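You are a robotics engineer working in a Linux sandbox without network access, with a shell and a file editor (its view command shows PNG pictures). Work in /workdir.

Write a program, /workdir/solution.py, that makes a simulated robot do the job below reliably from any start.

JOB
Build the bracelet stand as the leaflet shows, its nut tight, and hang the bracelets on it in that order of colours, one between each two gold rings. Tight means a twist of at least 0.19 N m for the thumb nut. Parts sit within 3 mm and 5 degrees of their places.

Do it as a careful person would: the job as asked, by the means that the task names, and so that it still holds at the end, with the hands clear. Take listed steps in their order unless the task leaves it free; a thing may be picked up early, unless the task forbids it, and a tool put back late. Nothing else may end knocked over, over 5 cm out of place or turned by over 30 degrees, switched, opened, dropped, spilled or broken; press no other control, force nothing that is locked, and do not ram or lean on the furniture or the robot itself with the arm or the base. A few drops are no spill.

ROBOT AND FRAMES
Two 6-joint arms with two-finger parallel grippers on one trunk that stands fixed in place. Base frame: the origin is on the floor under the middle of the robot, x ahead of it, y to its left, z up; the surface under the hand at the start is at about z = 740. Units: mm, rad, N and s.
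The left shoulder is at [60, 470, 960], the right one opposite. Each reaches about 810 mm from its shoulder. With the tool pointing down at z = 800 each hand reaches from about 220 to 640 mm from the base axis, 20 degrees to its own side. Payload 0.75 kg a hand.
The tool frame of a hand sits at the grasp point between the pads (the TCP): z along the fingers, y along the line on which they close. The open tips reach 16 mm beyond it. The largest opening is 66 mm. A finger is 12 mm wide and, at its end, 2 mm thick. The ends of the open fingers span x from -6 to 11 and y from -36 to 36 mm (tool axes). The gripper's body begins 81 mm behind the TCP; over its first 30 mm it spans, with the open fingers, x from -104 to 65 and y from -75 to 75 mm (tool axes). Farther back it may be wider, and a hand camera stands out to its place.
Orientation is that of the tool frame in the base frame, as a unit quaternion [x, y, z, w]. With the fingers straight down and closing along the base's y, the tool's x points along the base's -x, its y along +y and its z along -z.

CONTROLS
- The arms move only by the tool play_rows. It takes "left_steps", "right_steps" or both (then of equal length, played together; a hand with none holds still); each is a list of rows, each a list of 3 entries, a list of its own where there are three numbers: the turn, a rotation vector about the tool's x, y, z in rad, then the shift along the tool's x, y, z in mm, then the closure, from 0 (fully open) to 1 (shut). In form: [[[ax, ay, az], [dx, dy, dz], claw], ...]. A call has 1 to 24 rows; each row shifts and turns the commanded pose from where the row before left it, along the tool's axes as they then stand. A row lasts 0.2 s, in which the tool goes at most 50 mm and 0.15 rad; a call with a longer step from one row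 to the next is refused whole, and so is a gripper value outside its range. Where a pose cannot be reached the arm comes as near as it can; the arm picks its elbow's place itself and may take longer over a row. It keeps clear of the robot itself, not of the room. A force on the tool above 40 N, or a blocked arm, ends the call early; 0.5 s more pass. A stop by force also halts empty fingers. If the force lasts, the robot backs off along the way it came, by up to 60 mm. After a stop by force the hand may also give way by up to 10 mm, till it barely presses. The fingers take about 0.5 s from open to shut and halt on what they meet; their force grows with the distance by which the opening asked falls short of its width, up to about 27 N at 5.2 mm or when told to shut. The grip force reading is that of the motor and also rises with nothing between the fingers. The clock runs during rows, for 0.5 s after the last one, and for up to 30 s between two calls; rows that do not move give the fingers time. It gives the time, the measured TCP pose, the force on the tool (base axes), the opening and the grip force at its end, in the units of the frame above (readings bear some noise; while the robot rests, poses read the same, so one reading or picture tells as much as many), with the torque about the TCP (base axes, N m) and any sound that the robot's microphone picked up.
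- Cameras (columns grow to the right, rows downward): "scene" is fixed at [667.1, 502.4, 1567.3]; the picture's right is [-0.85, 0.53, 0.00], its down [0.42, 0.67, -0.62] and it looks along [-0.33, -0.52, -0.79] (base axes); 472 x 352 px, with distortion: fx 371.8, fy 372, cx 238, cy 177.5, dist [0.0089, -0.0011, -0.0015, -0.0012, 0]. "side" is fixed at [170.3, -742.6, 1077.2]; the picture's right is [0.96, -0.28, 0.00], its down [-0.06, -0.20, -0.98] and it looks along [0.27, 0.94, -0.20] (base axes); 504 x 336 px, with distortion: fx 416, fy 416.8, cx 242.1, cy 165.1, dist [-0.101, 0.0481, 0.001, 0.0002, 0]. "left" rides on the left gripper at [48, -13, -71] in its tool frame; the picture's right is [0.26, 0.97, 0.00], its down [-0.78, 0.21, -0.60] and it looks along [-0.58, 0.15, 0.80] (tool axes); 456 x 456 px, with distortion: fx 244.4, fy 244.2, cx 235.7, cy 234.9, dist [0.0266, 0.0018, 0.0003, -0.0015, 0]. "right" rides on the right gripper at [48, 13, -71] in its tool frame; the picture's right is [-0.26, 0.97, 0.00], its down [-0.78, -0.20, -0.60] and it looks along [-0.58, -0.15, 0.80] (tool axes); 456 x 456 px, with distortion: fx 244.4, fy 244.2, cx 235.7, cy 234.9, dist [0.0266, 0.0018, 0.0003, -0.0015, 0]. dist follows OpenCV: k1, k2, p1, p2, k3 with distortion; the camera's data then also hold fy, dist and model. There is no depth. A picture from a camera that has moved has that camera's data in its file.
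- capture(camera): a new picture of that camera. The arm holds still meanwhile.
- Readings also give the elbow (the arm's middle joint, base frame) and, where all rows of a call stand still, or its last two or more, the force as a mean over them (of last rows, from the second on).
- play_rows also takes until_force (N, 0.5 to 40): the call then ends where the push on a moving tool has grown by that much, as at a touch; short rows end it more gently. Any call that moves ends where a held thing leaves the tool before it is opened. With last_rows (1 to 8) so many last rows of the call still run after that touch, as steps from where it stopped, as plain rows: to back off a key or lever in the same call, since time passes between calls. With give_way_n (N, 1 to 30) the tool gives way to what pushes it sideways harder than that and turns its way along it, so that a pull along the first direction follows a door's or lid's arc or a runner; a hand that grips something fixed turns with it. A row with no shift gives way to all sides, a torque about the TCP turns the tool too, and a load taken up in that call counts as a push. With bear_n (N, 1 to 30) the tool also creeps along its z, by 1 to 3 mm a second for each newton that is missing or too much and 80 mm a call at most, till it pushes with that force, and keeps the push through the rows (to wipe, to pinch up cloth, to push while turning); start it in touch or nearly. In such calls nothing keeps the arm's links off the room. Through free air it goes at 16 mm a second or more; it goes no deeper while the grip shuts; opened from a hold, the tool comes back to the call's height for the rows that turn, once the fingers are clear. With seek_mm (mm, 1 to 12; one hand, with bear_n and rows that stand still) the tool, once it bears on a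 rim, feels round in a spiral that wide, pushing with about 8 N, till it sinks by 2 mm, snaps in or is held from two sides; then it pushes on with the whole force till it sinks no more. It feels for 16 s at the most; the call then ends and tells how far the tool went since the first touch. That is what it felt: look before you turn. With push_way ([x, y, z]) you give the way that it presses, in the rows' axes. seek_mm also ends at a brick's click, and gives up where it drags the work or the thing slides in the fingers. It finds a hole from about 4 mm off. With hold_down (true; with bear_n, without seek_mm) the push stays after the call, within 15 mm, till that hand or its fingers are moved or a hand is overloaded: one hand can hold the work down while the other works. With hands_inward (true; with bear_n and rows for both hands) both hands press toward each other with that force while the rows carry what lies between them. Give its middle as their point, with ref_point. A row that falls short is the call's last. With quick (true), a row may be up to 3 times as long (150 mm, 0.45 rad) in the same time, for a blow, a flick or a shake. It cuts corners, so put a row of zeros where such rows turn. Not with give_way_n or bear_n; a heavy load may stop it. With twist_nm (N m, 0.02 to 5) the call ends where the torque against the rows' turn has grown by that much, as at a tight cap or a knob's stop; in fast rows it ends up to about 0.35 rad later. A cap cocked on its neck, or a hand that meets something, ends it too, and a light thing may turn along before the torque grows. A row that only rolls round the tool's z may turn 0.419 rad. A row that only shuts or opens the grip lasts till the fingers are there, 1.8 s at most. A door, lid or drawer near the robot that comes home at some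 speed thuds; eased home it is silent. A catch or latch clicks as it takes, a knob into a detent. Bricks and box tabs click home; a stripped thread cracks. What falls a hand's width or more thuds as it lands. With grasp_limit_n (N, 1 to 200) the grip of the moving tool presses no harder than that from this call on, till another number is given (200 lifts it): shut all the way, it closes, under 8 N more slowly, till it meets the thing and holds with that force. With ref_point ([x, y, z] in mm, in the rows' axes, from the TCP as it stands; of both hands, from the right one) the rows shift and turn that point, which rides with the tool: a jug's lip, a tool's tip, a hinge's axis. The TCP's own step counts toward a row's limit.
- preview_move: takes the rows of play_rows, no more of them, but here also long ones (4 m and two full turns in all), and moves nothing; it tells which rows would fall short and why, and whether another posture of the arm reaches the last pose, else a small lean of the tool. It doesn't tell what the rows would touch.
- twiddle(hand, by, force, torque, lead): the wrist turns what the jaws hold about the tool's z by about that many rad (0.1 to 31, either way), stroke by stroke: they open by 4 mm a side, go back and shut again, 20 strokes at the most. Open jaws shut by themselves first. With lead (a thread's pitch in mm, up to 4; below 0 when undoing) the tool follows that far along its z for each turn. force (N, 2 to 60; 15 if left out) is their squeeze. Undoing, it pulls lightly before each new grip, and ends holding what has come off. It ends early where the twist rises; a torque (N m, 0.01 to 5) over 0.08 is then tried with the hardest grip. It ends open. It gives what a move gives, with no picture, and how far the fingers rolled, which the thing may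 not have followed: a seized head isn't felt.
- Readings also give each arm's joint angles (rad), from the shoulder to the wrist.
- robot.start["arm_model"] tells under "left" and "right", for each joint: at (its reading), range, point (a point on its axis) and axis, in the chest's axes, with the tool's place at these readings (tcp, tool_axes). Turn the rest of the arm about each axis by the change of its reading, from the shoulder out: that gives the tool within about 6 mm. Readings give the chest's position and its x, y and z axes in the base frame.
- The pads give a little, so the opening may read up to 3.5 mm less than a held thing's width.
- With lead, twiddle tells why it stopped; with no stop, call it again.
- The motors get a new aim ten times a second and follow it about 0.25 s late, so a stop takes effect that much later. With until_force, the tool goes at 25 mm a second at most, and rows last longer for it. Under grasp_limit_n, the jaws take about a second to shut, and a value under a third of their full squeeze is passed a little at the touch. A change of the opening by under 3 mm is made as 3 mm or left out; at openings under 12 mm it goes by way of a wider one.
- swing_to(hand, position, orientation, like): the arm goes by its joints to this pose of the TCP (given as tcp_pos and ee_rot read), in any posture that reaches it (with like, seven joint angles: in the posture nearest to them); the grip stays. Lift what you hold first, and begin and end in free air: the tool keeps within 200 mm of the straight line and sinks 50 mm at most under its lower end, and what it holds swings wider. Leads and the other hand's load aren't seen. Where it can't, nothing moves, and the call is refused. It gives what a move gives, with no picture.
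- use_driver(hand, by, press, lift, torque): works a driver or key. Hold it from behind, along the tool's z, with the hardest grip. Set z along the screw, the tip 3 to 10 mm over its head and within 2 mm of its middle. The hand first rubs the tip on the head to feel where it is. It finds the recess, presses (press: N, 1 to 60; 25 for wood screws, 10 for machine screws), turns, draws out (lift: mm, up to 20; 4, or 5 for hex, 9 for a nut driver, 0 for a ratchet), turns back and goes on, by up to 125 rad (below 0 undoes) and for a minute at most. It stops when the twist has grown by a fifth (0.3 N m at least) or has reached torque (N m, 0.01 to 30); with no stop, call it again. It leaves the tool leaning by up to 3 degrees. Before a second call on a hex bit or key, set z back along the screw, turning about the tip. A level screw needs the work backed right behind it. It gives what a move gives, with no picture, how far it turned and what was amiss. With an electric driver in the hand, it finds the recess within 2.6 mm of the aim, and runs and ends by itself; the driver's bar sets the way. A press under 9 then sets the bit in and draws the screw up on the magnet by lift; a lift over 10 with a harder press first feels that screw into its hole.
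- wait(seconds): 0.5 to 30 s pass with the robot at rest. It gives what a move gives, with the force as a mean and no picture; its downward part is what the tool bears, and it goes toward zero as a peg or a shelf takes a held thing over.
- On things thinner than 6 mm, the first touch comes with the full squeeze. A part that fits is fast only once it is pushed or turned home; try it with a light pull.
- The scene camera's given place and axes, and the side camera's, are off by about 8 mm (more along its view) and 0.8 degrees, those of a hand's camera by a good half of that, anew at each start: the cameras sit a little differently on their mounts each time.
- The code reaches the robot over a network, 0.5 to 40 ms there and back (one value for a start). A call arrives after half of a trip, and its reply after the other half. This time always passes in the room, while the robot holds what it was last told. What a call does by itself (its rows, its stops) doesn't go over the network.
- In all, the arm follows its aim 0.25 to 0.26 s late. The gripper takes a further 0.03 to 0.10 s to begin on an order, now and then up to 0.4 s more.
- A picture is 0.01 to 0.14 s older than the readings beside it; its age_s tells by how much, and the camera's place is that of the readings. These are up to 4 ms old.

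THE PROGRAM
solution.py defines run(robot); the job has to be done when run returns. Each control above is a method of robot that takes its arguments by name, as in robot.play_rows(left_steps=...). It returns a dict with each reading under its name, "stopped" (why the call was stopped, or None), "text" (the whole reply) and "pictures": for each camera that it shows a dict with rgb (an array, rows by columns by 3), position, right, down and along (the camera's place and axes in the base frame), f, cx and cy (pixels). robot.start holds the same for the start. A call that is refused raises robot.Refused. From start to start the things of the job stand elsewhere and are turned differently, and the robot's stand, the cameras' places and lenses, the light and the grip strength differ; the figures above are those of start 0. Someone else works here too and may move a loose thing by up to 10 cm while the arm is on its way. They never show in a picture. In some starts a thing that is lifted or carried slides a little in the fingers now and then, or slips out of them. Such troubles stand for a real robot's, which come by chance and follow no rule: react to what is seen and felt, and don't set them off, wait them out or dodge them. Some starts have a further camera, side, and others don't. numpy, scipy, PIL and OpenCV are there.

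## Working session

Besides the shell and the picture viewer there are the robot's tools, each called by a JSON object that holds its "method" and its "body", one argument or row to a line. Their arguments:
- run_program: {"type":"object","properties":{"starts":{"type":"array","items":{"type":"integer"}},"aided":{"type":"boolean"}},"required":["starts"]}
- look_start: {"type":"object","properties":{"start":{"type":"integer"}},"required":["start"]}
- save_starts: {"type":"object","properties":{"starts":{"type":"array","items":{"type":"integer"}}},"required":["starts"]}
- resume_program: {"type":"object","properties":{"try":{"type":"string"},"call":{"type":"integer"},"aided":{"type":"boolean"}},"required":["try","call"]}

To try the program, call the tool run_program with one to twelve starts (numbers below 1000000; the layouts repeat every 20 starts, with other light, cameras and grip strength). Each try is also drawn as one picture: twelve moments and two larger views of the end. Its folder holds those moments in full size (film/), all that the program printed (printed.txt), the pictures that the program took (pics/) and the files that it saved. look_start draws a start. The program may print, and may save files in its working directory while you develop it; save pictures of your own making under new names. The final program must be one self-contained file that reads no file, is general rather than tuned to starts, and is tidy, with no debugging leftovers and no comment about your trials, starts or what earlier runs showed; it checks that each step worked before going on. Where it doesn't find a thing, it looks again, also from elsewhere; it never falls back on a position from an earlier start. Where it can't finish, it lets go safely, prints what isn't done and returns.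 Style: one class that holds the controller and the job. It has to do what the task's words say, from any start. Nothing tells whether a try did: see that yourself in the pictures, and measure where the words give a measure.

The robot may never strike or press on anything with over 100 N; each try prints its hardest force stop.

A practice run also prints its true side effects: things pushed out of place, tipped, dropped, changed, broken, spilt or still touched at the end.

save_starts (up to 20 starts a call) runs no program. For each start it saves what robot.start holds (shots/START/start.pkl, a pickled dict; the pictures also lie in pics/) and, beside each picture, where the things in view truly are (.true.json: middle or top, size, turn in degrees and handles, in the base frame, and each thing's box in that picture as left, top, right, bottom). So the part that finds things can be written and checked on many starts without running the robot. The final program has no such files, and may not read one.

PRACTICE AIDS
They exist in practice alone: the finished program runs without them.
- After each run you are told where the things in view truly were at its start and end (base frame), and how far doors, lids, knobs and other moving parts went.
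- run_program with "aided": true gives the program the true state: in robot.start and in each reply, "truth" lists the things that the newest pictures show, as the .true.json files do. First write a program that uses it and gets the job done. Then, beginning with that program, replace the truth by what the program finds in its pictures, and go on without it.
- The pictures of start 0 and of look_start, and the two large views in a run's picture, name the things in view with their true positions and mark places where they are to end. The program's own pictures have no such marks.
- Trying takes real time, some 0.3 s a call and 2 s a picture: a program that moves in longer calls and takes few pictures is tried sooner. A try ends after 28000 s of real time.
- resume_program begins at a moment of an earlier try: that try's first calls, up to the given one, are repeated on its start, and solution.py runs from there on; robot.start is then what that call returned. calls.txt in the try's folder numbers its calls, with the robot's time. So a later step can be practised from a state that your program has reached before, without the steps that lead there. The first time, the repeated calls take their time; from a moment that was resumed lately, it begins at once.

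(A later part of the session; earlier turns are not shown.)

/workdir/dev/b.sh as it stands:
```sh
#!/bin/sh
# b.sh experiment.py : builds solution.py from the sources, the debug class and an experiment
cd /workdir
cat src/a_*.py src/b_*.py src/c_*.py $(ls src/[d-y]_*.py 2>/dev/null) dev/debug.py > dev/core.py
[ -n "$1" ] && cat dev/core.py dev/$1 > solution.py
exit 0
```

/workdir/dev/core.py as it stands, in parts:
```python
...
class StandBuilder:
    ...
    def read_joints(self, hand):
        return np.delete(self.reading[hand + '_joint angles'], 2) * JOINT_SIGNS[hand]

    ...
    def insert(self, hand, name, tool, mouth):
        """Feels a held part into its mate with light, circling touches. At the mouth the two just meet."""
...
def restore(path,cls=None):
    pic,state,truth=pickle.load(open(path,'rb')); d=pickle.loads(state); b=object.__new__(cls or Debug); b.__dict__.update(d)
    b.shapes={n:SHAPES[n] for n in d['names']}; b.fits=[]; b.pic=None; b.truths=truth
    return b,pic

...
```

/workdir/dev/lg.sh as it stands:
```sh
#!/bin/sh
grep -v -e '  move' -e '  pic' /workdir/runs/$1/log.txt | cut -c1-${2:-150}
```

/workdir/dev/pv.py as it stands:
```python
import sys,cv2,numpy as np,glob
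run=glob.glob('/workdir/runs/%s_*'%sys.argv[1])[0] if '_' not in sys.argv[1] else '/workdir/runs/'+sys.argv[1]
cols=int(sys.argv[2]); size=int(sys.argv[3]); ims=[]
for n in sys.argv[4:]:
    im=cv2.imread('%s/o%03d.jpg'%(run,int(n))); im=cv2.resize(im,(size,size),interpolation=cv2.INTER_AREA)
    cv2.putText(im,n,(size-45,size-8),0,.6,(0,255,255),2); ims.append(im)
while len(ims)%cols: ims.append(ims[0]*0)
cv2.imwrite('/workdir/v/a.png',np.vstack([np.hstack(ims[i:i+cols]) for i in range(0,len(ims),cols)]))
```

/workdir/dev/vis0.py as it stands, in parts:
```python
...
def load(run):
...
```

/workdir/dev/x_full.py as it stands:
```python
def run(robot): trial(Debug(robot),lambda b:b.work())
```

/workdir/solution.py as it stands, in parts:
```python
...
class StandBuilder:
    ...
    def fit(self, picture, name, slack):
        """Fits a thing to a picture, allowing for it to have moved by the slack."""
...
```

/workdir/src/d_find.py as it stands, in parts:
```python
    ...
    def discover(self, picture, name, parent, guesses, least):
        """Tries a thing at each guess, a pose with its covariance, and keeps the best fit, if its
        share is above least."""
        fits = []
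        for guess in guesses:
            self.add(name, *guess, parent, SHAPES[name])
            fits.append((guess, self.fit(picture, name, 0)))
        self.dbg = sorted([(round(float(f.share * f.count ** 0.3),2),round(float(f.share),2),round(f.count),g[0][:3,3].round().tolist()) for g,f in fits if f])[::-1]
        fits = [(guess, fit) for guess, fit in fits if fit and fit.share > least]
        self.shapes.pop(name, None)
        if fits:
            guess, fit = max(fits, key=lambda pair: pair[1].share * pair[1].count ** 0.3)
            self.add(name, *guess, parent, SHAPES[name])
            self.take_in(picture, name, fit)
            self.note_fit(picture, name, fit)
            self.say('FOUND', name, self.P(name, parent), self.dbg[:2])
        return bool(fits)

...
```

```bash
cd /workdir; python - <<'E'
import re
p='src/d_find.py'; s=open(p).read()
s=s.replace("if fit and fit.share > least]","if fit and fit.share > least and fit.count > 16]")
open(p,'w').write(s)
E
dev/b.sh x_full.py; python -c "import ast;ast.parse(open('solution.py').read())"
```

```text
(no output)
```

{"method": "run_program", "body": {
  "starts": [3,16,0,1]
}}

```text
start 3: the program ran to its end; ended at 765 s after 403 calls; force stops 0; side effects: none; picture: runs/030_start3/film.png
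truly, at the start (base frame, mm): square post middle [538.0, -175.0, 846.0], turned -90.0 degrees; square sleeve middle [521.0, 312.0, 760.0], turned 178.0 degrees; velvet bar middle [330.0, 35.0, 780.0], turned -90.0 degrees; bead bracelet middle [427.0, 230.0, 792.0], turned -172.0 degrees; bead bracelet middle [427.0, -210.0, 792.0], turned -172.0 degrees; bead bracelet middle [427.0, -110.0, 792.0], turned -172.0 degrees; bead bracelet middle [427.0, 280.0, 792.0], turned -172.0 degrees; bead bracelet middle [427.0, 180.0, 792.0], turned -172.0 degrees; bead bracelet middle [427.0, -160.0, 792.0], turned -172.0 degrees; thumb nut middle [535.0, 260.0, 760.0], turned 90.0 degrees; bracelet board middle [435.0, 35.0, 761.0], turned -90.0 degrees; marble foot middle [495.0, 35.0, 765.0], turned -90.0 degrees; bracelet stand leaflet middle [712.0, -48.0, 873.0], turned -84.0 degrees
truly, at the end (base frame, mm): square post middle [498.0, -69.0, 850.0], turned -85.0 degrees; square sleeve middle [498.0, -69.0, 786.0], turned -85.0 degrees; velvet bar middle [498.0, -69.0, 913.0], turned -85.0 degrees; bead bracelet middle [415.0, 117.0, 791.0], turned 95.0 degrees; bead bracelet middle [453.0, -318.0, 792.0], turned -85.0 degrees; bead bracelet middle [444.0, -219.0, 792.0], turned -85.0 degrees; bead bracelet middle [410.0, 170.0, 791.0], turned -85.0 degrees; bead bracelet middle [417.0, 69.0, 792.0], turned -85.0 degrees; bead bracelet middle [448.0, -268.0, 791.0], turned -85.0 degrees; thumb nut middle [498.0, -69.0, 941.0], turned 125.0 degrees; bracelet board middle [439.0, -75.0, 761.0], turned -85.0 degrees; marble foot middle [498.0, -69.0, 765.0], turned -85.0 degrees; bracelet stand leaflet middle [712.0, -48.0, 873.0], turned -84.0 degrees; oil vial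 middle [445.0, -645.0, 774.0], turned -90.0 degrees
[ 723.0] TROUBLE green the fingers missed the green ['hang:1575', 'fetch:1405', 'pick_up:1356', 'take:1331']
[ 736.0] TROUBLE green a place is out of reach ['hang:1575', 'fetch:1405', 'pick_up:1356', 'take:1327', 'move:965']
[ 745.9] TROUBLE green a place is out of reach ['hang:1575', 'fetch:1405', 'pick_up:1356', 'take:1327', 'move:965']
[ 755.2] TROUBLE green a place is out of reach ['hang:1575', 'fetch:1405', 'pick_up:1356', 'take:1327', 'move:965']
[ 764.6] TROUBLE green a place is out of reach ['hang:1575', 'fetch:1405', 'pick_up:1356', 'take:1327', 'move:965']
FAILED Mishap('a place is out of reach') ['trial:1721', '<lambda>:1734', 'work:1598', 'steps:1627', 'hang:1575', 'fetch:1405', 'pick_up:1356', 'take:1327', 'move:965']
cpu 69.925105739

start 16: the program ran to its end; ended at 557 s after 344 calls; force stops 0; side effects: none; picture: runs/030_start16/film.png
truly, at the start (base frame, mm): square post middle [638.0, -175.0, 846.0], turned -90.0 degrees; square sleeve middle [371.0, 32.0, 748.0], turned 61.0 degrees; velvet bar middle [430.0, 35.0, 780.0], turned -90.0 degrees; bead bracelet middle [527.0, 230.0, 792.0], turned -178.0 degrees; bead bracelet middle [527.0, -210.0, 792.0], turned -178.0 degrees; bead bracelet middle [527.0, -110.0, 792.0], turned -178.0 degrees; bead bracelet middle [527.0, 280.0, 792.0], turned -178.0 degrees; bead bracelet middle [527.0, 180.0, 792.0], turned -178.0 degrees; bead bracelet middle [527.0, -160.0, 792.0], turned -178.0 degrees; thumb nut middle [635.0, 260.0, 760.0], turned 90.0 degrees; bracelet board middle [535.0, 35.0, 761.0], turned -90.0 degrees; oil vial middle [545.0, -645.0, 774.0], turned -90.0 degrees; marble foot middle [595.0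, 35.0, 765.0], turned -90.0 degrees
truly, at the end (base frame, mm): square post middle [595.0, 35.0, 850.0], turned -92.0 degrees; square sleeve middle [595.0, 35.0, 786.0], turned 89.0 degrees; velvet bar middle [595.0, 35.0, 913.0], turned -92.0 degrees; bead bracelet middle [527.0, 230.0, 792.0], turned -90.0 degrees; bead bracelet middle [527.0, -210.0, 792.0], turned -90.0 degrees; bead bracelet middle [527.0, -110.0, 792.0], turned -90.0 degrees; bead bracelet middle [527.0, 280.0, 792.0], turned -90.0 degrees; bead bracelet middle [527.0, 180.0, 792.0], turned -90.0 degrees; bead bracelet middle [527.0, -160.0, 792.0], turned -90.0 degrees; thumb nut middle [595.0, 35.0, 946.0], turned -172.0 degrees; marble foot middle [595.0, 35.0, 765.0], turned -90.0 degrees; bracelet board middle [535.0, 35.0, 761.0], turned -90.0 degrees; bracelet stand leaflet middle [818.0, 26.0, 873.0], turned -94.0 degrees
[ 360.7] TROUBLE nut a place is out of reach ['screw_on:1547', 'swing:1529', 'trace:975']
[ 407.9] TROUBLE nut a place is out of reach ['screw_on:1547', 'swing:1529', 'trace:975']
[ 458.5] TROUBLE nut a place is out of reach ['screw_on:1547', 'swing:1529', 'trace:975']
[ 511.1] TROUBLE nut a place is out of reach ['screw_on:1547', 'swing:1529', 'trace:975']
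[ 557.2] TROUBLE nut a place is out of reach ['screw_on:1547', 'swing:1529', 'trace:975']
FAILED Mishap('a place is out of reach') ['trial:1721', '<lambda>:1734', 'work:1598', 'steps:1627', 'screw_on:1547', 'swing:1529', 'trace:975']
cpu 63.549075562999995

start 0: the program ran to its end; ended at 154 s after 89 calls; force stops 0; side effects: none; picture: runs/030_start0/film.png
truly, at the start (base frame, mm): square post middle [538.0, -175.0, 846.0], turned -90.0 degrees; square sleeve middle [461.0, 324.0, 760.0], turned 131.0 degrees; velvet bar middle [330.0, 35.0, 780.0], turned -90.0 degrees; bead bracelet middle [427.0, 230.0, 792.0], turned -171.0 degrees; bead bracelet middle [427.0, -210.0, 792.0], turned -171.0 degrees; bead bracelet middle [427.0, -110.0, 792.0], turned -171.0 degrees; bead bracelet middle [427.0, 280.0, 792.0], turned -171.0 degrees; bead bracelet middle [427.0, 180.0, 792.0], turned -171.0 degrees; bead bracelet middle [427.0, -160.0, 792.0], turned -171.0 degrees; thumb nut middle [535.0, 260.0, 760.0], turned 90.0 degrees; bracelet board middle [435.0, 35.0, 761.0], turned -90.0 degrees; marble foot middle [495.0, 35.0, 765.0], turned -90.0 degrees; bracelet stand leaflet middle [714.0, -20.0, 873.0], turned -85.0 degrees
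truly, at the end (base frame, mm): square post middle [495.0, 35.0, 850.0], turned -90.0 degrees; square sleeve middle [461.0, 324.0, 760.0], turned 131.0 degrees; velvet bar middle [330.0, 35.0, 780.0], turned -90.0 degrees; bead bracelet middle [427.0, 230.0, 792.0], turned -116.0 degrees; bead bracelet middle [427.0, -210.0, 792.0], turned -116.0 degrees; bead bracelet middle [427.0, -110.0, 792.0], turned -116.0 degrees; bead bracelet middle [427.0, 280.0, 792.0], turned -116.0 degrees; bead bracelet middle [427.0, 180.0, 792.0], turned -116.0 degrees; bead bracelet middle [427.0, -160.0, 792.0], turned -116.0 degrees; thumb nut middle [535.0, 260.0, 760.0], turned 90.0 degrees; marble foot middle [495.0, 35.0, 765.0], turned -90.0 degrees; bracelet board middle [435.0, 35.0, 761.0], turned -90.0 degrees; oil vial middle [445.0, -645.0, 774.0], turned -90.0 degrees
[ 110.3] TROUBLE sleeve the sleeve lies where no hand can take it ['mount:1467', 'bring:1446', 'fetch:1405', 'pick_up:1353']
[ 121.7] TROUBLE sleeve the sleeve lies where no hand can take it ['mount:1467', 'bring:1446', 'fetch:1405', 'pick_up:1353']
[ 132.4] TROUBLE sleeve the sleeve lies where no hand can take it ['mount:1467', 'bring:1446', 'fetch:1405', 'pick_up:1353']
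[ 143.4] TROUBLE sleeve the sleeve lies where no hand can take it ['mount:1467', 'bring:1446', 'fetch:1405', 'pick_up:1353']
[ 154.2] TROUBLE sleeve the sleeve lies where no hand can take it ['mount:1467', 'bring:1446', 'fetch:1405', 'pick_up:1353']
FAILED Mishap('the sleeve lies where no hand can take it') ['trial:1721', '<lambda>:1734', 'work:1598', 'steps:1627', 'mount:1467', 'bring:1446', 'fetch:1405', 'pick_up:1353']
cpu 27.399354286

start 1: the program ran to its end; ended at 875 s after 762 calls; force stops 0; side effects: tbar bar is still touched; picture: runs/030_start1/film.png
truly, at the start (base frame, mm): square post middle [638.0, -175.0, 846.0], turned -90.0 degrees; square sleeve middle [370.0, 42.0, 748.0], turned 132.0 degrees; velvet bar middle [430.0, 35.0, 780.0], turned -90.0 degrees; bead bracelet middle [527.0, 230.0, 792.0], turned -178.0 degrees; bead bracelet middle [527.0, -210.0, 792.0], turned -178.0 degrees; bead bracelet middle [527.0, -110.0, 792.0], turned -178.0 degrees; bead bracelet middle [527.0, 280.0, 792.0], turned -178.0 degrees; bead bracelet middle [527.0, 180.0, 792.0], turned -178.0 degrees; bead bracelet middle [527.0, -160.0, 792.0], turned -178.0 degrees; thumb nut middle [631.0, 245.0, 760.0], turned -30.0 degrees; bracelet board middle [535.0, 35.0, 761.0], turned -90.0 degrees; marble foot middle [595.0, 35.0, 765.0], turned -90.0 degrees
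truly, at the end (base frame, mm): square post middle [600.0, 40.0, 850.0], turned -159.0 degrees; square sleeve middle [600.0, 40.0, 786.0], turned 111.0 degrees; velvet bar middle [599.0, 37.0, 951.0], turned -86.0 degrees; bead bracelet middle [527.0, 231.0, 792.0], turned -90.0 degrees; bead bracelet middle [527.0, -209.0, 792.0], turned -90.0 degrees; bead bracelet middle [527.0, -109.0, 792.0], turned -90.0 degrees; bead bracelet middle [527.0, 281.0, 792.0], turned -90.0 degrees; bead bracelet middle [527.0, 181.0, 792.0], turned -90.0 degrees; bead bracelet middle [527.0, -159.0, 792.0], turned -90.0 degrees; thumb nut middle [631.0, 245.0, 760.0], turned -30.0 degrees; marble foot middle [599.0, 40.0, 765.0], turned -159.0 degrees; bracelet board middle [535.0, 35.0, 761.0], turned -90.0 degrees; bracelet stand leaflet middle [825.0, -3.0, 873.0], turned -84.0 degrees
[ 195.4] TROUBLE sleeve a place is out of reach ['mount:1473', 'move:965']
[ 199.7] TROUBLE sleeve a place is out of reach ['mount:1473', 'move:965']
[ 416.2] TROUBLE bar the bar does not go in ['mount:1467', 'bring:1462', 'insert:1440']
[ 520.8] TROUBLE bar the bar does not go in ['mount:1467', 'bring:1462', 'insert:1440']
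[ 633.8] TROUBLE bar the bar does not go in ['mount:1467', 'bring:1462', 'insert:1440']
[ 755.0] TROUBLE bar the bar does not go in ['mount:1467', 'bring:1462', 'insert:1440']
[ 874.6] TROUBLE bar the bar does not go in ['mount:1467', 'bring:1462', 'insert:1440']
FAILED Mishap('the bar does not go in') ['trial:1721', '<lambda>:1734', 'work:1598', 'steps:1627', 'mount:1467', 'bring:1462', 'insert:1440']
cpu 119.74801233299999
```

```bash
cd /workdir; dev/lg.sh 030_start3 170 | tail -50; grep -n "pic" runs/030_start3/log.txt | tail -30
```

```text
[ 234.9] SEAT bar [-0.31, 0.16, 155.66, -0.35, -0.11, -0.54]
[ 239.7] LEFT bar [-0.06, 0.12, 155.34, -0.18, 0.73, -0.36]
[ 239.7] MARK bar call 156
[ 258.6] FOUND nut [100.41, 225.12, 7.97, -0.01, -0.03, -1.27] [(1.48, 0.58, 23, [100.0, 225.0, 8.0])]
[ 258.6] PICK nut left 9.2 [-0.2 -7.4 -6.7] [100.41, 225.12, 7.97, -0.01, -0.03, -1.27]
[ 278.6] TURN nut left 15.4 width 25.1
[ 299.7] OBSERVER True [437.3 -89.  972.3] [ 4.2  7.7 -4.9]
[ 306.4] HOVER nut [-0.69, 0.9, 41.21, -0.07, -0.03, 44.71]
[ 311.4] PECK nut [-0.24, -0.28, 32.78, 0.55, -1.48, 45.24]
[ 318.0] STROKE 25 -90 50
[ 337.6] stroke [-0.44, -0.03, 33.68] [-0.02, -0.09, 135.08, 0.0, 0.09, -0.32] 25.4 [-0.1, -0.19, 0.09] 0
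[ 351.8] stroke [-0.27, -0.33, 33.44] [-0.29, -0.06, 135.0, -0.0, -0.03, -0.47] 25.1 [-0.05, -0.24, 0.15] 0
[ 367.2] stroke [-0.55, -0.32, 32.9] [-0.1, -0.24, 135.06, 0.05, 0.03, -0.21] 25.1 [-0.04, -0.25, 0.13] 0
[ 381.7] stroke [-0.49, -0.17, 32.56] [-0.06, -0.16, 135.07, 0.03, 0.04, -0.13] 25.1 [0.06, -0.17, 0.15] 0
[ 396.3] stroke [-0.55, -0.12, 32.22] [0.05, -0.1, 135.05, 0.01, 0.08, -0.91] 25.1 [0.0, -0.21, 0.14] 0
[ 410.9] stroke [-0.56, -0.24, 32.01] [0.15, 0.02, 135.23, -0.02, 0.11, -0.04] 25.1 [-0.01, -0.2, 0.13] 0
[ 425.4] stroke [-0.42, -0.16, 31.79] [0.13, -0.05, 135.22, 0.01, 0.1, -0.59] 25.1 [-0.05, -0.22, 0.09] 0
[ 440.0] stroke [-0.74, -0.03, 31.49] [0.29, -0.06, 135.14, 0.01, 0.16, -0.54] 25.1 [0.0, -0.26, 0.16] 0
[ 454.1] stroke [-0.57, 0.01, 31.15] [0.23, -0.14, 135.07, 0.03, 0.13, -0.12] 25.1 [0.05, -0.3, 0.14] 0
[ 470.0] stroke [-0.8, -0.06, 30.86] [0.56, -0.02, 135.05, -0.02, 0.24, -0.2] 25.1 [0.09, -0.19, 0.1] 0
[ 484.6] stroke [-0.64, 0.06, 30.52] [0.28, -0.1, 135.02, 0.01, 0.14, -0.51] 25.1 [0.07, -0.2, 0.14] 0
[ 499.0] stroke [-0.48, -0.0, 30.16] [0.12, -0.1, 135.01, 0.02, 0.09, -0.15] 25.1 [-0.03, -0.27, 0.14] 0
[ 513.1] stroke [-0.6, -0.06, 29.86] [0.19, -0.04, 135.0, -0.02, 0.11, -0.33] 25.1 [-0.04, -0.22, 0.18] 0
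[ 529.8] stroke [-0.54, -0.02, 29.62] [0.16, -0.23, 134.89, 0.05, 0.12, 0.24] 25.1 [0.07, -0.2, 0.1] 0
[ 543.5] stroke [-0.61, -0.04, 29.24] [0.26, -0.14, 134.96, 0.04, 0.14, -0.11] 25.1 [0.0, -0.25, 0.15] 0
[ 557.7] stroke [-0.49, 0.14, 28.95] [0.22, -0.1, 134.93, 0.01, 0.12, -0.07] 25.1 [-0.05, -0.25, 0.17] 0
[ 573.8] stroke [-0.49, -0.15, 28.68] [0.17, -0.13, 134.84, 0.02, 0.14, 0.07] 25.1 [-0.12, -0.13, 0.16] 0
[ 588.3] stroke [-0.28, -0.16, 28.36] [0.15, -0.16, 134.95, 0.06, 0.12, -0.61] 25.1 [-0.06, -0.21, 0.18] 0
[ 602.5] stroke [-0.42, -0.04, 28.04] [0.41, -0.13, 134.86, 0.01, 0.2, -0.23] 25.1 [0.02, -0.21, 0.14] 0
[ 616.2] stroke [-0.33, -0.02, 27.75] [0.26, -0.08, 134.83, 0.01, 0.14, 0.14] 21.4 [-0.08, -0.07, 0.24] 0
[ 631.5] stroke [-0.31, 0.05, 27.74] [0.34, -0.14, 134.81, 0.04, 0.16, 0.48] 21.4 [-0.02, 0.05, 0.06] 0
[ 646.7]   TEXT stopped in row 6 (left hand): the torque grew by the amount asked; the commanded pose is now the measured one
[ 646.7] stroke [-0.6, -0.04, 27.76] [-1.68, 0.08, 135.02, -0.01, -0.59, 0.6] 25.1 [-0.12, -0.13, -0.14] True
[ 658.0] SKEW -0.20130397143665846
[ 663.3] MARK nut call 358
[ 663.3] PICK green left -5.0 [ 8.1 -0.  -5.9] [-8.0, 245.0, 40.0, 0.0, 0.0, 0.0]
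[ 723.0] TROUBLE green the fingers missed the green ['hang:1575', 'fetch:1405', 'pick_up:1356', 'take:1331']
[ 723.0] MARK trouble_green0 call 381
[ 728.6] PICK green left -5.0 [ 8.1 -0.  -5.9] [-8.0, 245.0, 40.0, 0.0, 0.0, 0.0]
[ 736.0] TROUBLE green a place is out of reach ['hang:1575', 'fetch:1405', 'pick_up:1356', 'take:1327', 'move:965']
[ 736.0] MARK trouble_green1 call 388
[ 738.9] PICK green left -5.0 [ 8.1 -0.  -5.9] [-8.0, 245.0, 40.0, 0.0, 0.0, 0.0]
[ 745.9] TROUBLE green a place is out of reach ['hang:1575', 'fetch:1405', 'pick_up:1356', 'take:1327', 'move:965']
[ 745.9] MARK trouble_green2 call 393
[ 748.6] PICK green left -5.0 [ 8.1 -0.  -5.9] [-8.0, 245.0, 40.0, 0.0, 0.0, 0.0]
[ 755.2] TROUBLE green a place is out of reach ['hang:1575', 'fetch:1405', 'pick_up:1356', 'take:1327', 'move:965']
[ 755.2] MARK trouble_green3 call 398
[ 758.0] PICK green left -5.0 [ 8.1 -0.  -5.9] [-8.0, 245.0, 40.0, 0.0, 0.0, 0.0]
[ 764.6] TROUBLE green a place is out of reach ['hang:1575', 'fetch:1405', 'pick_up:1356', 'take:1327', 'move:965']
[ 764.6] MARK trouble_green4 call 403
311:[ 595.2]   pic 147 right board:0.87/59/3,3 foot:0.98/18/0,0 bar:0.52/132/1,1 post:0.66/41/1,1 nut:0.58/19/4,4
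312:[ 595.2]   pic 148 left  board:0.94/54/0,0 bar:0.54/141/1,1 nut:0.55/37/2,2
316:[ 609.4]   pic 149 right board:0.85/57/5,5 foot:0.97/18/1,1 bar:0.51/128/1,1 post:0.66/41/0,0 nut:0.63/21/3,3
317:[ 609.4]   pic 150 left  board:0.94/54/0,0 bar:0.53/140/2,2 nut:0.65/44/5,5
321:[ 623.7]   pic 151 right board:0.85/57/5,5 foot:0.96/18/1,1 bar:0.52/130/0,0 post:0.64/40/1,1 nut:0.70/21/4,4
322:[ 623.7]   pic 152 left  board:0.94/54/0,0 bar:0.54/144/1,1 nut:0.64/43/6,6
326:[ 639.0]   pic 153 right board:0.86/57/5,5 foot:0.98/18/1,1 bar:0.51/127/2,2 post:0.64/40/1,1 nut:0.58/21/5,5
327:[ 639.0]   pic 154 left  board:0.93/39/0,0 bar:0.57/153/1,1 nut:0.61/42/2,2
329:[ 641.1]   pic 155 left  board:0.93/54/2,2 bar:0.59/158/1,1 nut:0.63/42/7,7
331:[ 642.9]   pic 156 left  board:0.90/53/1,1 bar:0.55/140/5,5 nut:0.63/42/8,8
335:[ 650.5]   pic 157 right board:0.85/58/8,8 foot:0.95/19/1,1 bar:0.53/130/1,1 post:0.66/43/0,0 nut:0.68/19/5,5
336:[ 650.5]   pic 158 left  board:0.94/54/0,0 bar:0.55/147/3,3 nut:0.66/43/5,5
338:[ 652.5]   pic 159 left  board:0.94/53/0,0 bar:0.57/159/1,1 nut:0.61/40/6,6
340:[ 654.2]   pic 160 left  board:0.95/54/0,0 bar:0.54/144/1,1 nut:0.67/44/5,5
342:[ 658.0]   pic 161 left  bar:0.67/134/16,16 nut:0.68/45/6,6
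343:[ 658.0]   pic 162 right board:0.83/56/8,8 foot:0.96/21/1,1 bar:0.53/148/2,2 post:0.63/41/2,2 nut:0.66/9/3,3
350:[ 676.1]   pic 163 left  board:0.80/125/2,2 foot:0.93/88/8,8 bar:0.71/67/6,6 post:0.86/61/1,1
352:[ 679.0]   pic 164 left  board:0.80/122/3,3 foot:0.93/90/4,4 bar:0.70/66/3,3 post:0.88/61/1,1
354:[ 692.4]   pic 165 left  board:0.81/117/2,2 foot:0.81/56/6,6 post:0.70/11/0,0
356:[ 701.2]   pic 166 left  board:0.29/45/0,0 board:0.39/60/0,0 foot:0.37/28/0,0 post:0.35/11/0,0
358:[ 710.8]   pic 167 left  board:0.16/20/0,0 board:0.23/30/0,0 foot:0.29/21/0,0 bar:0.24/11/0,0 post:0.28/7/0,0
360:[ 723.0] TROUBLE green the fingers missed the green ['hang:1575', 'fetch:1405', 'pick_up:1356', 'take:1331']
365:[ 736.0]   pic 168 left  board:0.11/20/0,0 board:0.14/26/0,0 foot:0.39/25/0,0 bar:0.36/35/0,0 post:0.19/12/0,0
366:[ 736.0] TROUBLE green a place is out of reach ['hang:1575', 'fetch:1405', 'pick_up:1356', 'take:1327', 'move:965']
370:[ 745.9]   pic 169 left  board:0.10/22/0,0 board:0.12/27/0,0 foot:0.40/24/0,0 bar:0.36/39/0,0 post:0.12/6/0,0
371:[ 745.9] TROUBLE green a place is out of reach ['hang:1575', 'fetch:1405', 'pick_up:1356', 'take:1327', 'move:965']
375:[ 755.2]   pic 170 left  board:0.10/23/0,0 board:0.10/23/0,0 foot:0.40/23/0,0 bar:0.33/33/0,0 post:0.10/5/0,0
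376:[ 755.2] TROUBLE green a place is out of reach ['hang:1575', 'fetch:1405', 'pick_up:1356', 'take:1327', 'move:965']
380:[ 764.6]   pic 171 left  board:0.10/23/0,0 board:0.14/32/0,0 foot:0.46/29/13,13 bar:0.26/25/0,0 post:0.13/8/0,0
381:[ 764.6] TROUBLE green a place is out of reach ['hang:1575', 'fetch:1405', 'pick_up:1356', 'take:1327', 'move:965']
```

```bash
cd /workdir; dev/lg.sh 030_start1 170 | head -70
```

```text
[   0.0] FOUND board [544.85, 29.21, 752.07, 0.0, -0.0, -0.16] [(3.7, 0.73, 219, [590.0, -10.0, 752.0]), (3.67, 0.73, 218, [540.0, -10.0, 752.0])]
[  22.9] FOUND sleeve [-159.37, 15.59, 1.06, -4.9, -20.22, 48.13] [(1.87, 0.76, 20, [-152.0, 15.0, 4.0]), (1.5, 0.62, 19, [-152.0, 15.0, 4.0])]
[  33.7] FOUND nut [96.79, 209.4, 8.02, -0.11, 0.13, -3.86] [(1.77, 0.6, 37, [97.0, 210.0, 8.0])]
[  36.9] HUES [225. 359. 139.  46. 268.  22.] [[51.0, 73.0, 141.0], [130.0, 43.0, 44.0], [44.0, 92.0, 59.0], [211.75, 180.0, 79.25], [116.0, 83.0, 152.75], [205.0, 130.0,
[  36.9] MARK survey call 17
[  36.9] PICK post right 7.2 [ 5.5  5.6 -6.2] [103.0, -210.0, 2.0, 0.0, 0.0, 0.0]
[  64.8] TURN post right 12.0 width 24.3
[  77.2] OBSERVER True [535.8 103.4 882.6] [ 4.8 -5.  -7.2]
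[  81.9] HOVER post [-0.3, -0.6, 2.0, 0.05, 0.15, -0.21]
[  86.9] PECK post [1.95, 0.45, -0.98, 0.07, -0.19, -0.01]
[  95.3] HOVER post [0.31, -0.6, 4.02, 0.13, -0.2, 0.05]
[ 100.2] PECK post [-0.26, -0.37, -5.73, -0.11, -0.01, 0.07]
[ 102.8] SEAT post [1.72, 1.5, -19.02, 0.05, 0.1, 0.04]
[ 108.5] LEFT post [-0.07, 0.16, -21.36, -0.0, 0.12, -0.05]
[ 108.5] MARK post call 70
[ 120.9] FOUND sleeve [-163.96, 6.57, -4.1, -0.03, 0.07, 42.03] [(2.34, 0.68, 62, [-164.0, 3.0, -4.0]), (2.33, 0.68, 62, [-164.0, 3.0, -4.0])]
[ 120.9] PICK sleeve left 5.7 [ 5.3 -5.8 -6.2] [-163.96, 6.57, -4.1, -0.03, 0.07, 42.03]
[ 139.3] TURN sleeve left 10.0 width 31.0
[ 159.8] OBSERVER True [584.6 -42.2 947.6] [ 1.6  9.4 -3.1]
[ 177.9] HOVER sleeve [0.42, -0.96, 147.91, -0.85, 1.01, 89.78]
[ 182.9] PECK sleeve [-0.01, -0.02, 138.56, -0.21, 0.24, 89.23]
[ 195.4] SEAT sleeve [0.36, -0.93, 33.87, 0.02, -0.6, 88.03]
[ 195.4] TROUBLE sleeve a place is out of reach ['mount:1473', 'move:965']
[ 195.4] MARK trouble_sleeve0 call 126
[ 196.9] TURN sleeve left 5.2 width 31.2
[ 199.7] OBSERVER True [579.8 -78.3 922.9] [ 1.6  9.5 -2.7]
[ 199.7] TROUBLE sleeve a place is out of reach ['mount:1473', 'move:965']
[ 199.7] MARK trouble_sleeve1 call 130
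[ 201.2] TURN sleeve left 6.1 width 31.2
[ 203.7] OBSERVER True [587.2 -43.8 933. ] [ 1.5  8.9 -4.4]
[ 233.1] SEAT sleeve [1.34, -0.21, 31.29, 0.11, 1.07, 3.4]
[ 235.9] SEAT sleeve [0.36, -1.16, 30.85, 0.17, 1.67, -0.68]
[ 238.0] SEAT sleeve [0.31, -1.25, 30.87, 0.08, 1.46, -0.48]
[ 240.1] SEAT sleeve [0.23, -1.78, 30.66, 0.29, 0.95, -0.32]
[ 245.0] LEFT sleeve [0.98, -0.82, 27.91, 0.29, 0.32, 4.45]
[ 245.0] MARK sleeve call 157
[ 245.0] PICK bar left 0.2 [ 7.2  0.1 -6.9] [-105.0, 0.0, 28.0, 0.0, 0.0, 0.0]
[ 276.9] TURN bar left 14.9 width 38.9
[ 292.4] OBSERVER True [469.2 -14.8 942.9] [ 9.3  3.5 -1. ]
[ 299.3] HOVER bar [-0.12, -0.75, 196.91, -0.18, -0.06, -0.12]
[ 304.3] PECK bar [0.98, 0.02, 193.0, -0.53, -0.19, -0.46]
[ 308.8] HOVER bar [-0.67, 0.77, 194.41, 0.04, 0.01, 0.47]
[ 313.9] PECK bar [0.74, -1.35, 192.87, -0.24, -0.31, 0.48]
[ 326.7] HOVER bar [-0.9, 0.02, 196.09, -0.06, -0.03, -0.71]
[ 331.7] PECK bar [0.39, 0.04, 191.8, -0.19, -0.21, -0.22]
[ 340.7] HOVER bar [0.04, 1.2, 195.51, 0.2, -0.19, -0.14]
[ 345.7] PECK bar [1.14, -0.66, 191.87, -0.27, -0.14, 1.1]
[ 350.4] HOVER bar [-0.69, 0.81, 196.01, 0.0, -0.04, -0.21]
[ 355.4] PECK bar [1.39, -0.4, 191.98, -0.33, -0.32, -0.54]
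[ 373.0] HOVER bar [0.33, 0.78, 196.68, 0.06, 0.02, 0.33]
[ 378.0] PECK bar [0.62, -1.98, 191.95, -0.14, 0.08, 0.8]
[ 382.7] HOVER bar [0.97, -0.02, 198.29, -0.03, -0.01, 0.07]
[ 387.8] PECK bar [0.52, -1.43, 192.06, -0.29, 0.28, 0.53]
[ 392.2] HOVER bar [0.39, 0.85, 196.28, 0.04, 0.11, 0.35]
[ 397.3] PECK bar [-1.5, -2.13, 191.89, -0.57, -0.09, -0.11]
[ 401.7] HOVER bar [0.24, -0.24, 200.63, -0.31, -0.21, 0.06]
[ 406.7] PECK bar [-1.66, -0.75, 191.94, -0.21, -0.08, 0.33]
[ 411.2] HOVER bar [0.48, -0.11, 200.3, -0.29, -0.19, 0.23]
[ 416.2] PECK bar [0.44, -1.2, 191.83, -0.11, -0.13, 0.11]
[ 416.2] TROUBLE bar the bar does not go in ['mount:1467', 'bring:1462', 'insert:1440']
[ 416.2] MARK trouble_bar0 call 306
[ 417.8] TURN bar left 14.9 width 38.9
[ 424.3] OBSERVER True [486.6 -38.2 953.6] [ 7.7  4.8 -4.1]
[ 431.5] HOVER bar [-0.41, 0.64, 197.47, 0.01, -0.21, 0.02]
[ 436.5] PECK bar [0.54, -0.0, 192.17, -0.54, -0.16, 0.07]
[ 440.8] HOVER bar [0.53, 0.03, 196.57, -0.05, 0.23, -0.15]
[ 445.9] PECK bar [-0.37, 0.66, 192.0, -0.18, 0.05, 0.35]
[ 450.6] HOVER bar [-0.35, 0.55, 193.42, 0.38, 0.31, 0.08]
[ 455.6] PECK bar [0.28, 0.32, 191.9, -0.9, 0.18, 0.2]
[ 460.1] HOVER bar [0.96, -0.56, 201.76, -0.55, -0.09, -0.63]
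```

View /workdir/runs/030_start1/film.png

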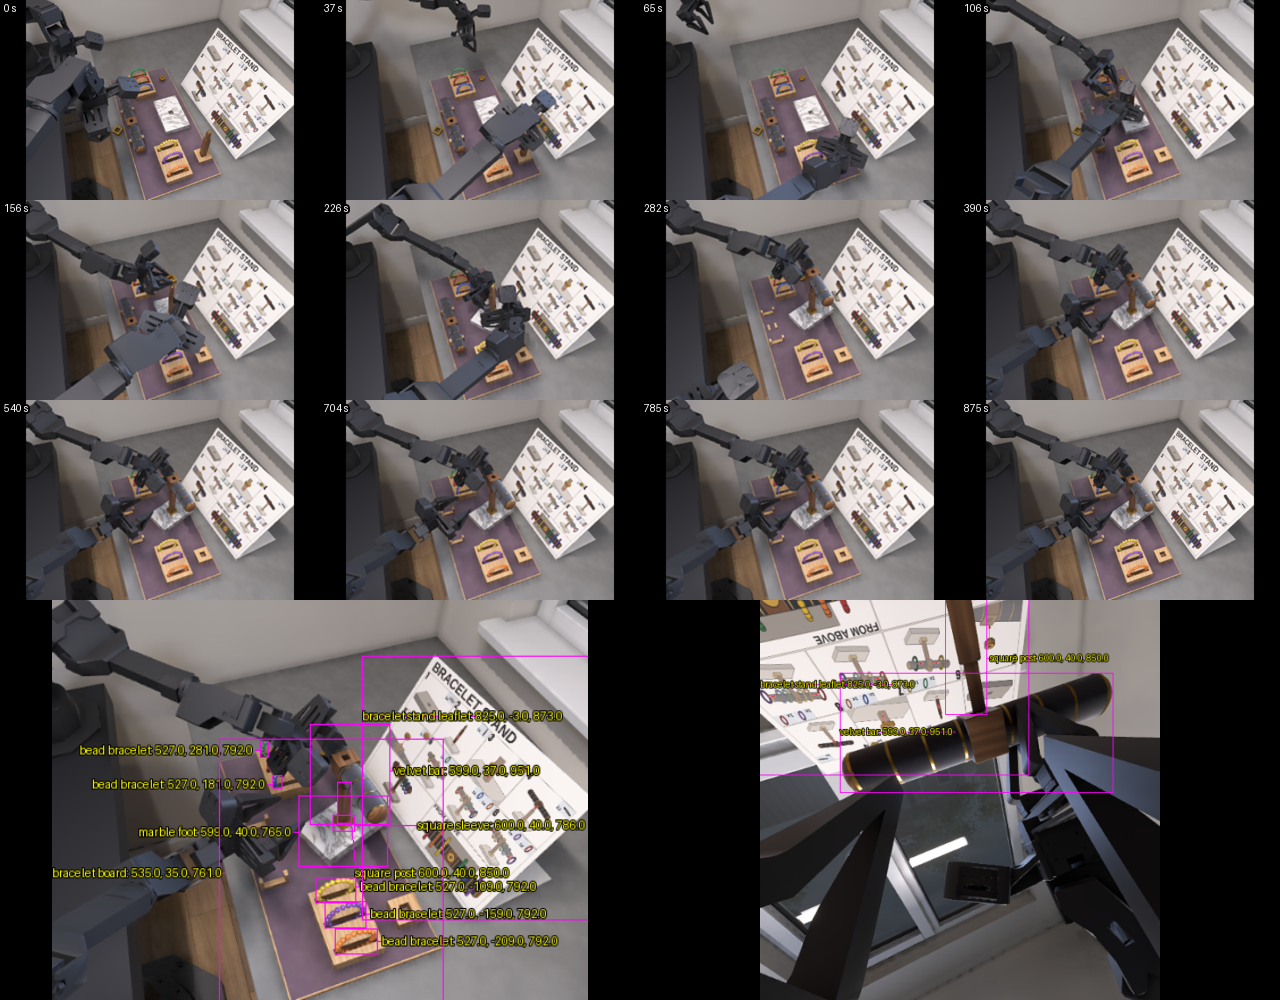

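```bash
cd /workdir; sed -n 344,364p runs/030_start3/log.txt | cut -c1-200; python dev/pv.py 030_start3 3 420 163 164 165 166 167 168
```

```text
[ 658.0] SKEW -0.20130397143665846
[ 663.3]   move l 9 [449.  49. 976.] e [ -2. -15.  32.  -1.  -9. -20.] [-4.7  3.8 -3.5] F [4.6, -7.1, -1.7]
[ 663.3] MARK nut call 358
[ 663.3] PICK green left -5.0 [ 8.1 -0.  -5.9] [-8.0, 245.0, 40.0, 0.0, 0.0, 0.0]
[ 670.0]   move r 22 [ 297. -342. 1060.] e [  3. -11.   8.  -3.   3.  12.] [-2.8 -1.4 -0.1] F [2.8, 1.2, 0.3]
[ 676.1]   move l 25 [328.  55. 875.] e [  -25.   116.  -501.  1405.   784. -1296.] [ -17.4 -227.6   25.8] F [4.4, -4.7, -2.7]
[ 676.1]   pic 163 left  board:0.80/125/2,2 foot:0.93/88/8,8 bar:0.71/67/6,6 post:0.86/61/1,1
[ 679.0]   move l 44 [329.  55. 876.] e [ -104.    20.  -448. -1783.  -741.  1838.] [ -42.4 -229.    40.7] F [1.1, -2.4, -1.1]
[ 679.0]   pic 164 left  board:0.80/122/3,3 foot:0.93/90/4,4 bar:0.70/66/3,3 post:0.88/61/1,1
[ 692.4]   move l 70 [394. 202. 809.] e [ -57.   50. -162.    3. -203.   19.] [  1.5 -78.7 -11. ] F [-3.4, 2.4, 2.9]
[ 692.4]   pic 165 left  board:0.81/117/2,2 foot:0.81/56/6,6 post:0.70/11/0,0
[ 701.2]   move l 35 [396. 196. 813.] e [ -58.   44. -171.   24. -211.   -0.] [  3.2 -84.9  -6.8] F [3.8, -6.5, -1.7]
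[ 701.2]   pic 166 left  board:0.29/45/0,0 board:0.39/60/0,0 foot:0.37/28/0,0 post:0.35/11/0,0
[ 710.8]   move l 38 [386. 182. 815.] e [ -98.   40. -173.   25. -209.    4.] [ -6.5 -99.5  -4.2] F [-1.4, -10.0, 0.8]
[ 710.8]   pic 167 left  board:0.16/20/0,0 board:0.23/30/0,0 foot:0.29/21/0,0 bar:0.24/11/0,0 post:0.28/7/0,0
[ 721.7]   move l 44 [384. 176. 815.] e [-109.   42. -183.   15. -218.    7.] [  -8.6 -105.7   -4. ] F [1.8, -15.4, -4.1]
[ 723.0] TROUBLE green the fingers missed the green ['hang:1575', 'fetch:1405', 'pick_up:1356', 'take:1331']
[ 723.0] MARK trouble_green0 call 381
[ 727.5]   move l 9 [351. 130. 843.] e [ -12.   52. -148.   13. -202.   12.] [ -4.  -65.5  -1.1] F [2.4, -2.5, -3.1]
[ 728.6] PICK green left -5.0 [ 8.1 -0.  -5.9] [-8.0, 245.0, 40.0, 0.0, 0.0, 0.0]
[ 736.0]   move l 24 [305.  68. 888.] e [  -45.    30.  -371. -1709.   860.  1815.] [ -39.6 -216.6   41.4] F [2.6, -3.4, -2.2]
```

View /workdir/v/a.png

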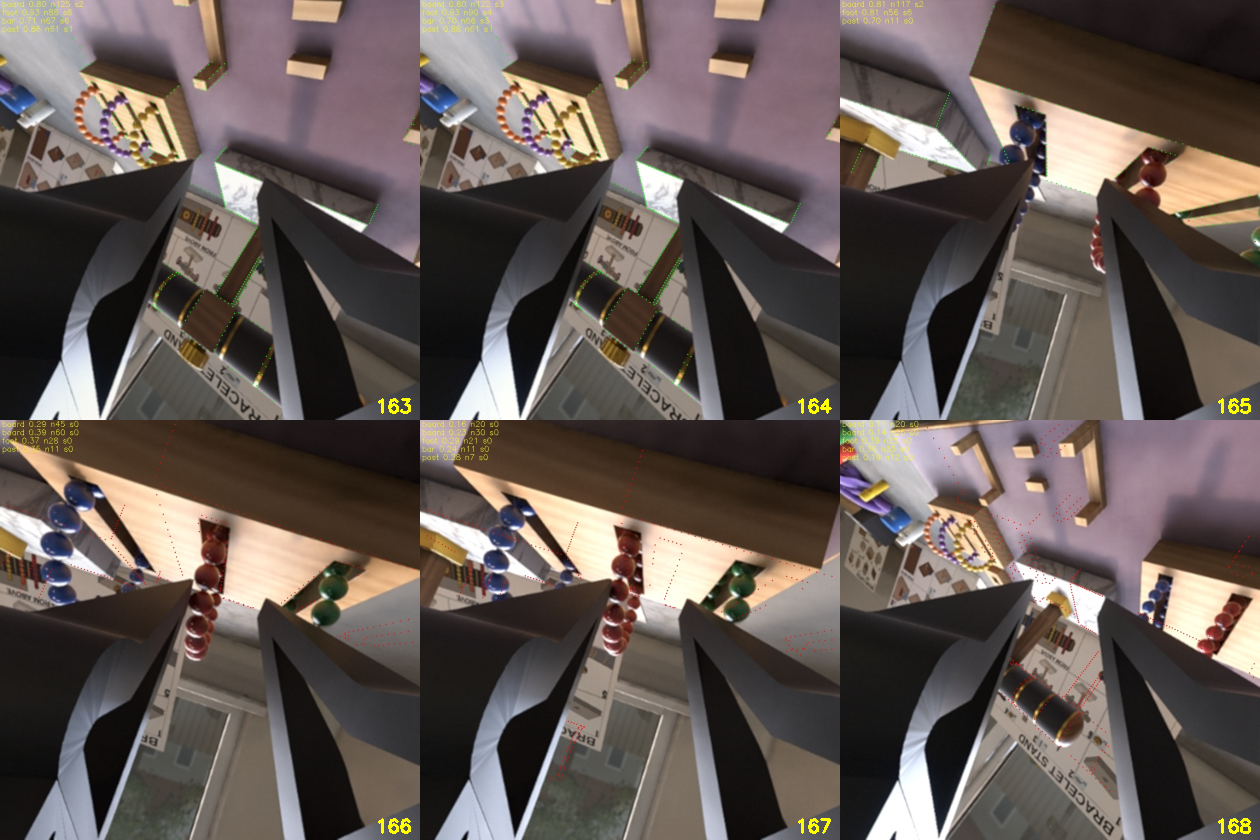

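```bash
cd /workdir; sed -n 355,368p runs/030_start3/calls.txt | cut -c1-250; python - <<'E'
import sys; sys.path.insert(0,'dev')
from core import *
import core, __main__
for n in (163,164,165,166):
    b,pic=restore('runs/030_start3/p%03d.pkl'%n)
    print(b.reading['text'][:900]); print(b.read_joints('left').round(2)*100)
mv=pickle.load(open('runs/030_start3/moves.pkl','rb'))
for h,q,e,o in mv[-22:]: print(h,(q*100).round(),((q-e)*100).round())
E
python -c "
import pickle;d=pickle.load(open('/workdir/shots/3/start.pkl','rb'));print(d['arm_model']['left'])"
```

```text
355 658.1 s capture
356 658.2 s capture
357 660.6 s play_rows
358 663.3 s play_rows
359 670.0 s play_rows
360 671.3 s play_rows
361 675.0 s play_rows
362 676.1 s play_rows
363 676.1 s capture
364 677.2 s play_rows
365 677.9 s play_rows
366 679.0 s play_rows
367 679.0 s capture
368 680.2 s play_rows
clock: 676.1
left_tcp_pos: [332.8, 59.0, 875.7]
left_ee_rot: [0.118, 0.92, -0.281, 0.245]
left_force: [4.4, -4.7, -2.7]
left_mean force: [2.83, -4.39, -3.03]
left_moment: [-0.06, 0.0, 0.01]
left_gripper_width: 29.4
left_finger_force: 0.0
left_joint angles: [0.986, 0.286, 0.0, 2.065, -0.084, 0.028, 0.812]
left_elbow: [138.1, 352.0, 1231.1]
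right_tcp_pos: [293.8, -338.4, 1059.3]
right_ee_rot: [-0.163, 0.964, 0.054, 0.203]
right_force: [3.7, 1.9, 0.8]
right_mean force: [2.8, 1.69, 0.81]
right_moment: [-0.01, -0.11, 0.01]
right_gripper_width: 66.0
right_finger_force: 0.1
right_joint angles: [0.552, -0.576, 0.0, 2.155, -0.056, 1.141, 0.227]
right_elbow: [-36.9, -528.9, 1243.9]
left joints allow a turn about the tool's z of: [5.061, -2.443]
chest position: [0.1, 0.1, 959.9]
chest axes: [[1.0, 0.0, 0.0], [0.0, 1.0, 0.0], [0.0, 0.0, 1.0]]
[-99.  29. 206.   8.   3. -81.]
clock: 679.0
left_tcp_pos: [332.5, 58.6, 876.6]
left_ee_rot: [0.119, 0.919, -0.283, 0.248]
left_force: [1.1, -2.4, -1.1]
left_mean force: [1.01, -1.98, -0.97]
left_moment: [0.11, 0.08, 0.04]
left_gripper_width: 29.4
left_finger_force: 0.0
left_joint angles: [0.986, 0.284, 0.0, 2.068, -0.168, 0.019, 0.895]
left_elbow: [138.1, 352.0, 1231.1]
right_tcp_pos: [293.8, -338.4, 1059.3]
right_ee_rot: [-0.163, 0.964, 0.054, 0.203]
right_force: [2.4, 0.3, 0.8]
right_mean force: [2.86, 1.75, 0.62]
right_moment: [0.02, -0.13, 0.03]
right_gripper_width: 66.0
right_finger_force: 0.1
right_joint angles: [0.552, -0.576, 0.0, 2.155, -0.056, 1.141, 0.227]
right_elbow: [-36.9, -528.9, 1243.9]
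left joints allow a turn about the tool's z of: [5.585, -2.967]
chest position: [0.1, 0.1, 959.9]
chest axes: [[1.0, 0.0, 0.0], [0.0, 1.0, 0.0], [0.0, 0.0, 1.0]]
[-99.  28. 207.  17.   2. -90.]
clock: 692.4
left_tcp_pos: [397.9, 209.6, 809.9]
left_ee_rot: [0.019, 0.912, -0.075, 0.402]
left_force: [-3.4, 2.4, 2.9]
left_mean force: [-2.66, 2.38, 2.38]
left_moment: [0.04, -0.1, 0.07]
left_gripper_width: 29.4
left_finger_force: 0.0
left_joint angles: [0.876, 0.396, 0.0, 2.3, -2.051, 0.55, 2.766]
left_elbow: [169.0, 338.9, 1214.0]
right_tcp_pos: [293.8, -338.4, 1059.3]
right_ee_rot: [-0.163, 0.964, 0.054, 0.203]
right_force: [2.8, 1.7, 2.0]
right_mean force: [2.76, 1.75, 0.85]
right_moment: [0.05, -0.09, 0.03]
right_gripper_width: 66.0
right_finger_force: 0.1
right_joint angles: [0.552, -0.576, 0.0, 2.155, -0.056, 1.141, 0.227]
right_elbow: [-36.9, -528.9, 1243.9]
left joints allow a turn about the tool's z of: [5.76, -0.175]
chest position: [0.1, 0.1, 959.9]
chest axes: [[1.0, 0.0, 0.0], [0.0, 1.0, 0.0], [0.0, 0.0, 1.0]]
[ -88.   40.  230.  205.   55. -277.]
clock: 701.2
left_tcp_pos: [400.5, 202.4, 814.3]
left_ee_rot: [0.02, 0.91, -0.087, 0.405]
left_force: [3.8, -6.5, -1.7]
left_mean force: [3.64, -6.11, -1.59]
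left_moment: [-0.05, 0.14, -0.02]
left_gripper_width: 30.1
left_finger_force: 1.4
left_joint angles: [0.876, 0.393, 0.0, 2.288, -2.072, 0.543, 2.786]
left_elbow: [169.0, 339.0, 1214.1]
right_tcp_pos: [293.7, -338.4, 1059.3]
right_ee_rot: [-0.163, 0.964, 0.054, 0.203]
right_force: [2.6, 1.5, 0.7]
right_mean force: [2.94, 2.17, 0.66]
right_moment: [0.04, -0.08, 0.0]
right_gripper_width: 66.0
right_finger_force: 0.1
right_joint angles: [0.552, -0.576, 0.0, 2.155, -0.056, 1.141, 0.227]
right_elbow: [-36.9, -528.9, 1243.9]
left joints allow a turn about the tool's z of: [5.76, -0.175]
chest position: [0.1, -0.0, 959.9]
chest axes: [[1.0, 0.0, 0.0], [0.0, 1.0, 0.0001], [0.0, -0.0001, 1.0]]
[ -88.   39.  229.  207.   54. -279.]
left [-104.   96.   62.   84.  150. -152.] [-103.   96.   62.   84.  150. -152.]
left [-57.  64. 121. -94.  97. 142.] [-56.  64. 122. -95.  96. 143.]
left [-103.   96.   63.   84.  150. -152.] [-103.   96.   62.   84.  150. -152.]
left [-104.   96.   62.   84.  151. -153.] [-104.   94.   65.   84.  150. -154.]
left [-104.   95.   64.   84.  151. -154.] [-104.   94.   65.   85.  150. -154.]
left [-104.   97.   60.   85.  152. -152.] [-104.   95.   64.   84.  150. -153.]
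left [-103.   97.   59.   84.  151. -151.] [-103.   96.   62.   84.  150. -152.]
left [-103.   97.   60.   84.  151. -152.] [-103.   96.   62.   84.  150. -152.]
left [ -97.   58.  132.   89.   86. -143.] [ -98.   60.  129.   89.   87. -139.]
left [-103.   46.  142.   88.   91. -147.] [-103.   48.  139.   88.   92. -145.]
right [ 55. -58. 215.  -6. 114.  23.] [ 55. -56. 215.  -5. 114.  21.]
left [-99.  29. 206.   8.   3. -81.] [ -96.   17.  257. -132.  -76.   48.]
left [-99.  28. 207.  17.   2. -90.] [ -88.   26.  252.  195.   76. -273.]
left [ -88.   40.  230.  205.   55. -277.] [ -82.   35.  246.  205.   75. -279.]
left [ -88.   39.  229.  207.   54. -279.] [ -82.   35.  246.  205.   75. -279.]
left [ -92.   39.  229.  207.   55. -278.] [ -82.   35.  246.  205.   75. -279.]
left [ -93.   39.  228.  206.   54. -278.] [ -82.   35.  246.  205.   75. -279.]
left [ -99.   29.  224.  192.   35. -266.] [ -98.   24.  239.  191.   55. -267.]
left [-101.   20.  219. -303.   10.  230.] [ -96.   17.  256. -132.  -75.   49.]
left [-101.   19.  216. -120.    6.   49.] [ -96.   17.  256. -132.  -75.   49.]
left [-101.   19.  216. -119.    5.   47.] [ -96.   17.  256. -132.  -75.   49.]
left [-100.   19.  216. -129.    6.   58.] [ -96.   17.  256. -132.  -75.   49.]
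{'at': [0.92206, 0.36059, 0.0, 1.21702, -0.00017, 1.58179, 0.91804], 'range': [[-3.05433, 3.05433], [-1.81514, 1.22173], [0.0, 0.0], [0.03491, 3.10669], [-3.05433, 3.05433], [-1.8326, 2.19911], [-3.05433, 3.05433]], 'point': [[60.0, 470.0, -48.1], [60.0, 470.0, 0.0], [60.0, 470.0, 0.0], [157.6, 341.2, 259.7], [278.5, 181.9, 258.3], [338.9, 102.2, 257.6], [337.8, 103.7, 152.9]], 'axis': [[0.0, 0.0, -1.0], [0.7968, 0.6042, 0.0], [0.0, 0.0, 0.0], [0.7968, 0.6042, 0.0], [-0.6042, 0.7968, 0.0068], [0.7968, 0.6042, 0.0002], [0.0106, -0.0143, 0.9998]], 'slides': [False, False, False, False, False, False, False], 'tcp': [336.9, 105.1, 57.9], 'tool_axes': [[-0.9999, 0.003, 0.0098], [0.0032, 0.9999, 0.0142], [-0.0098, 0.0143, -0.9999]]}
```

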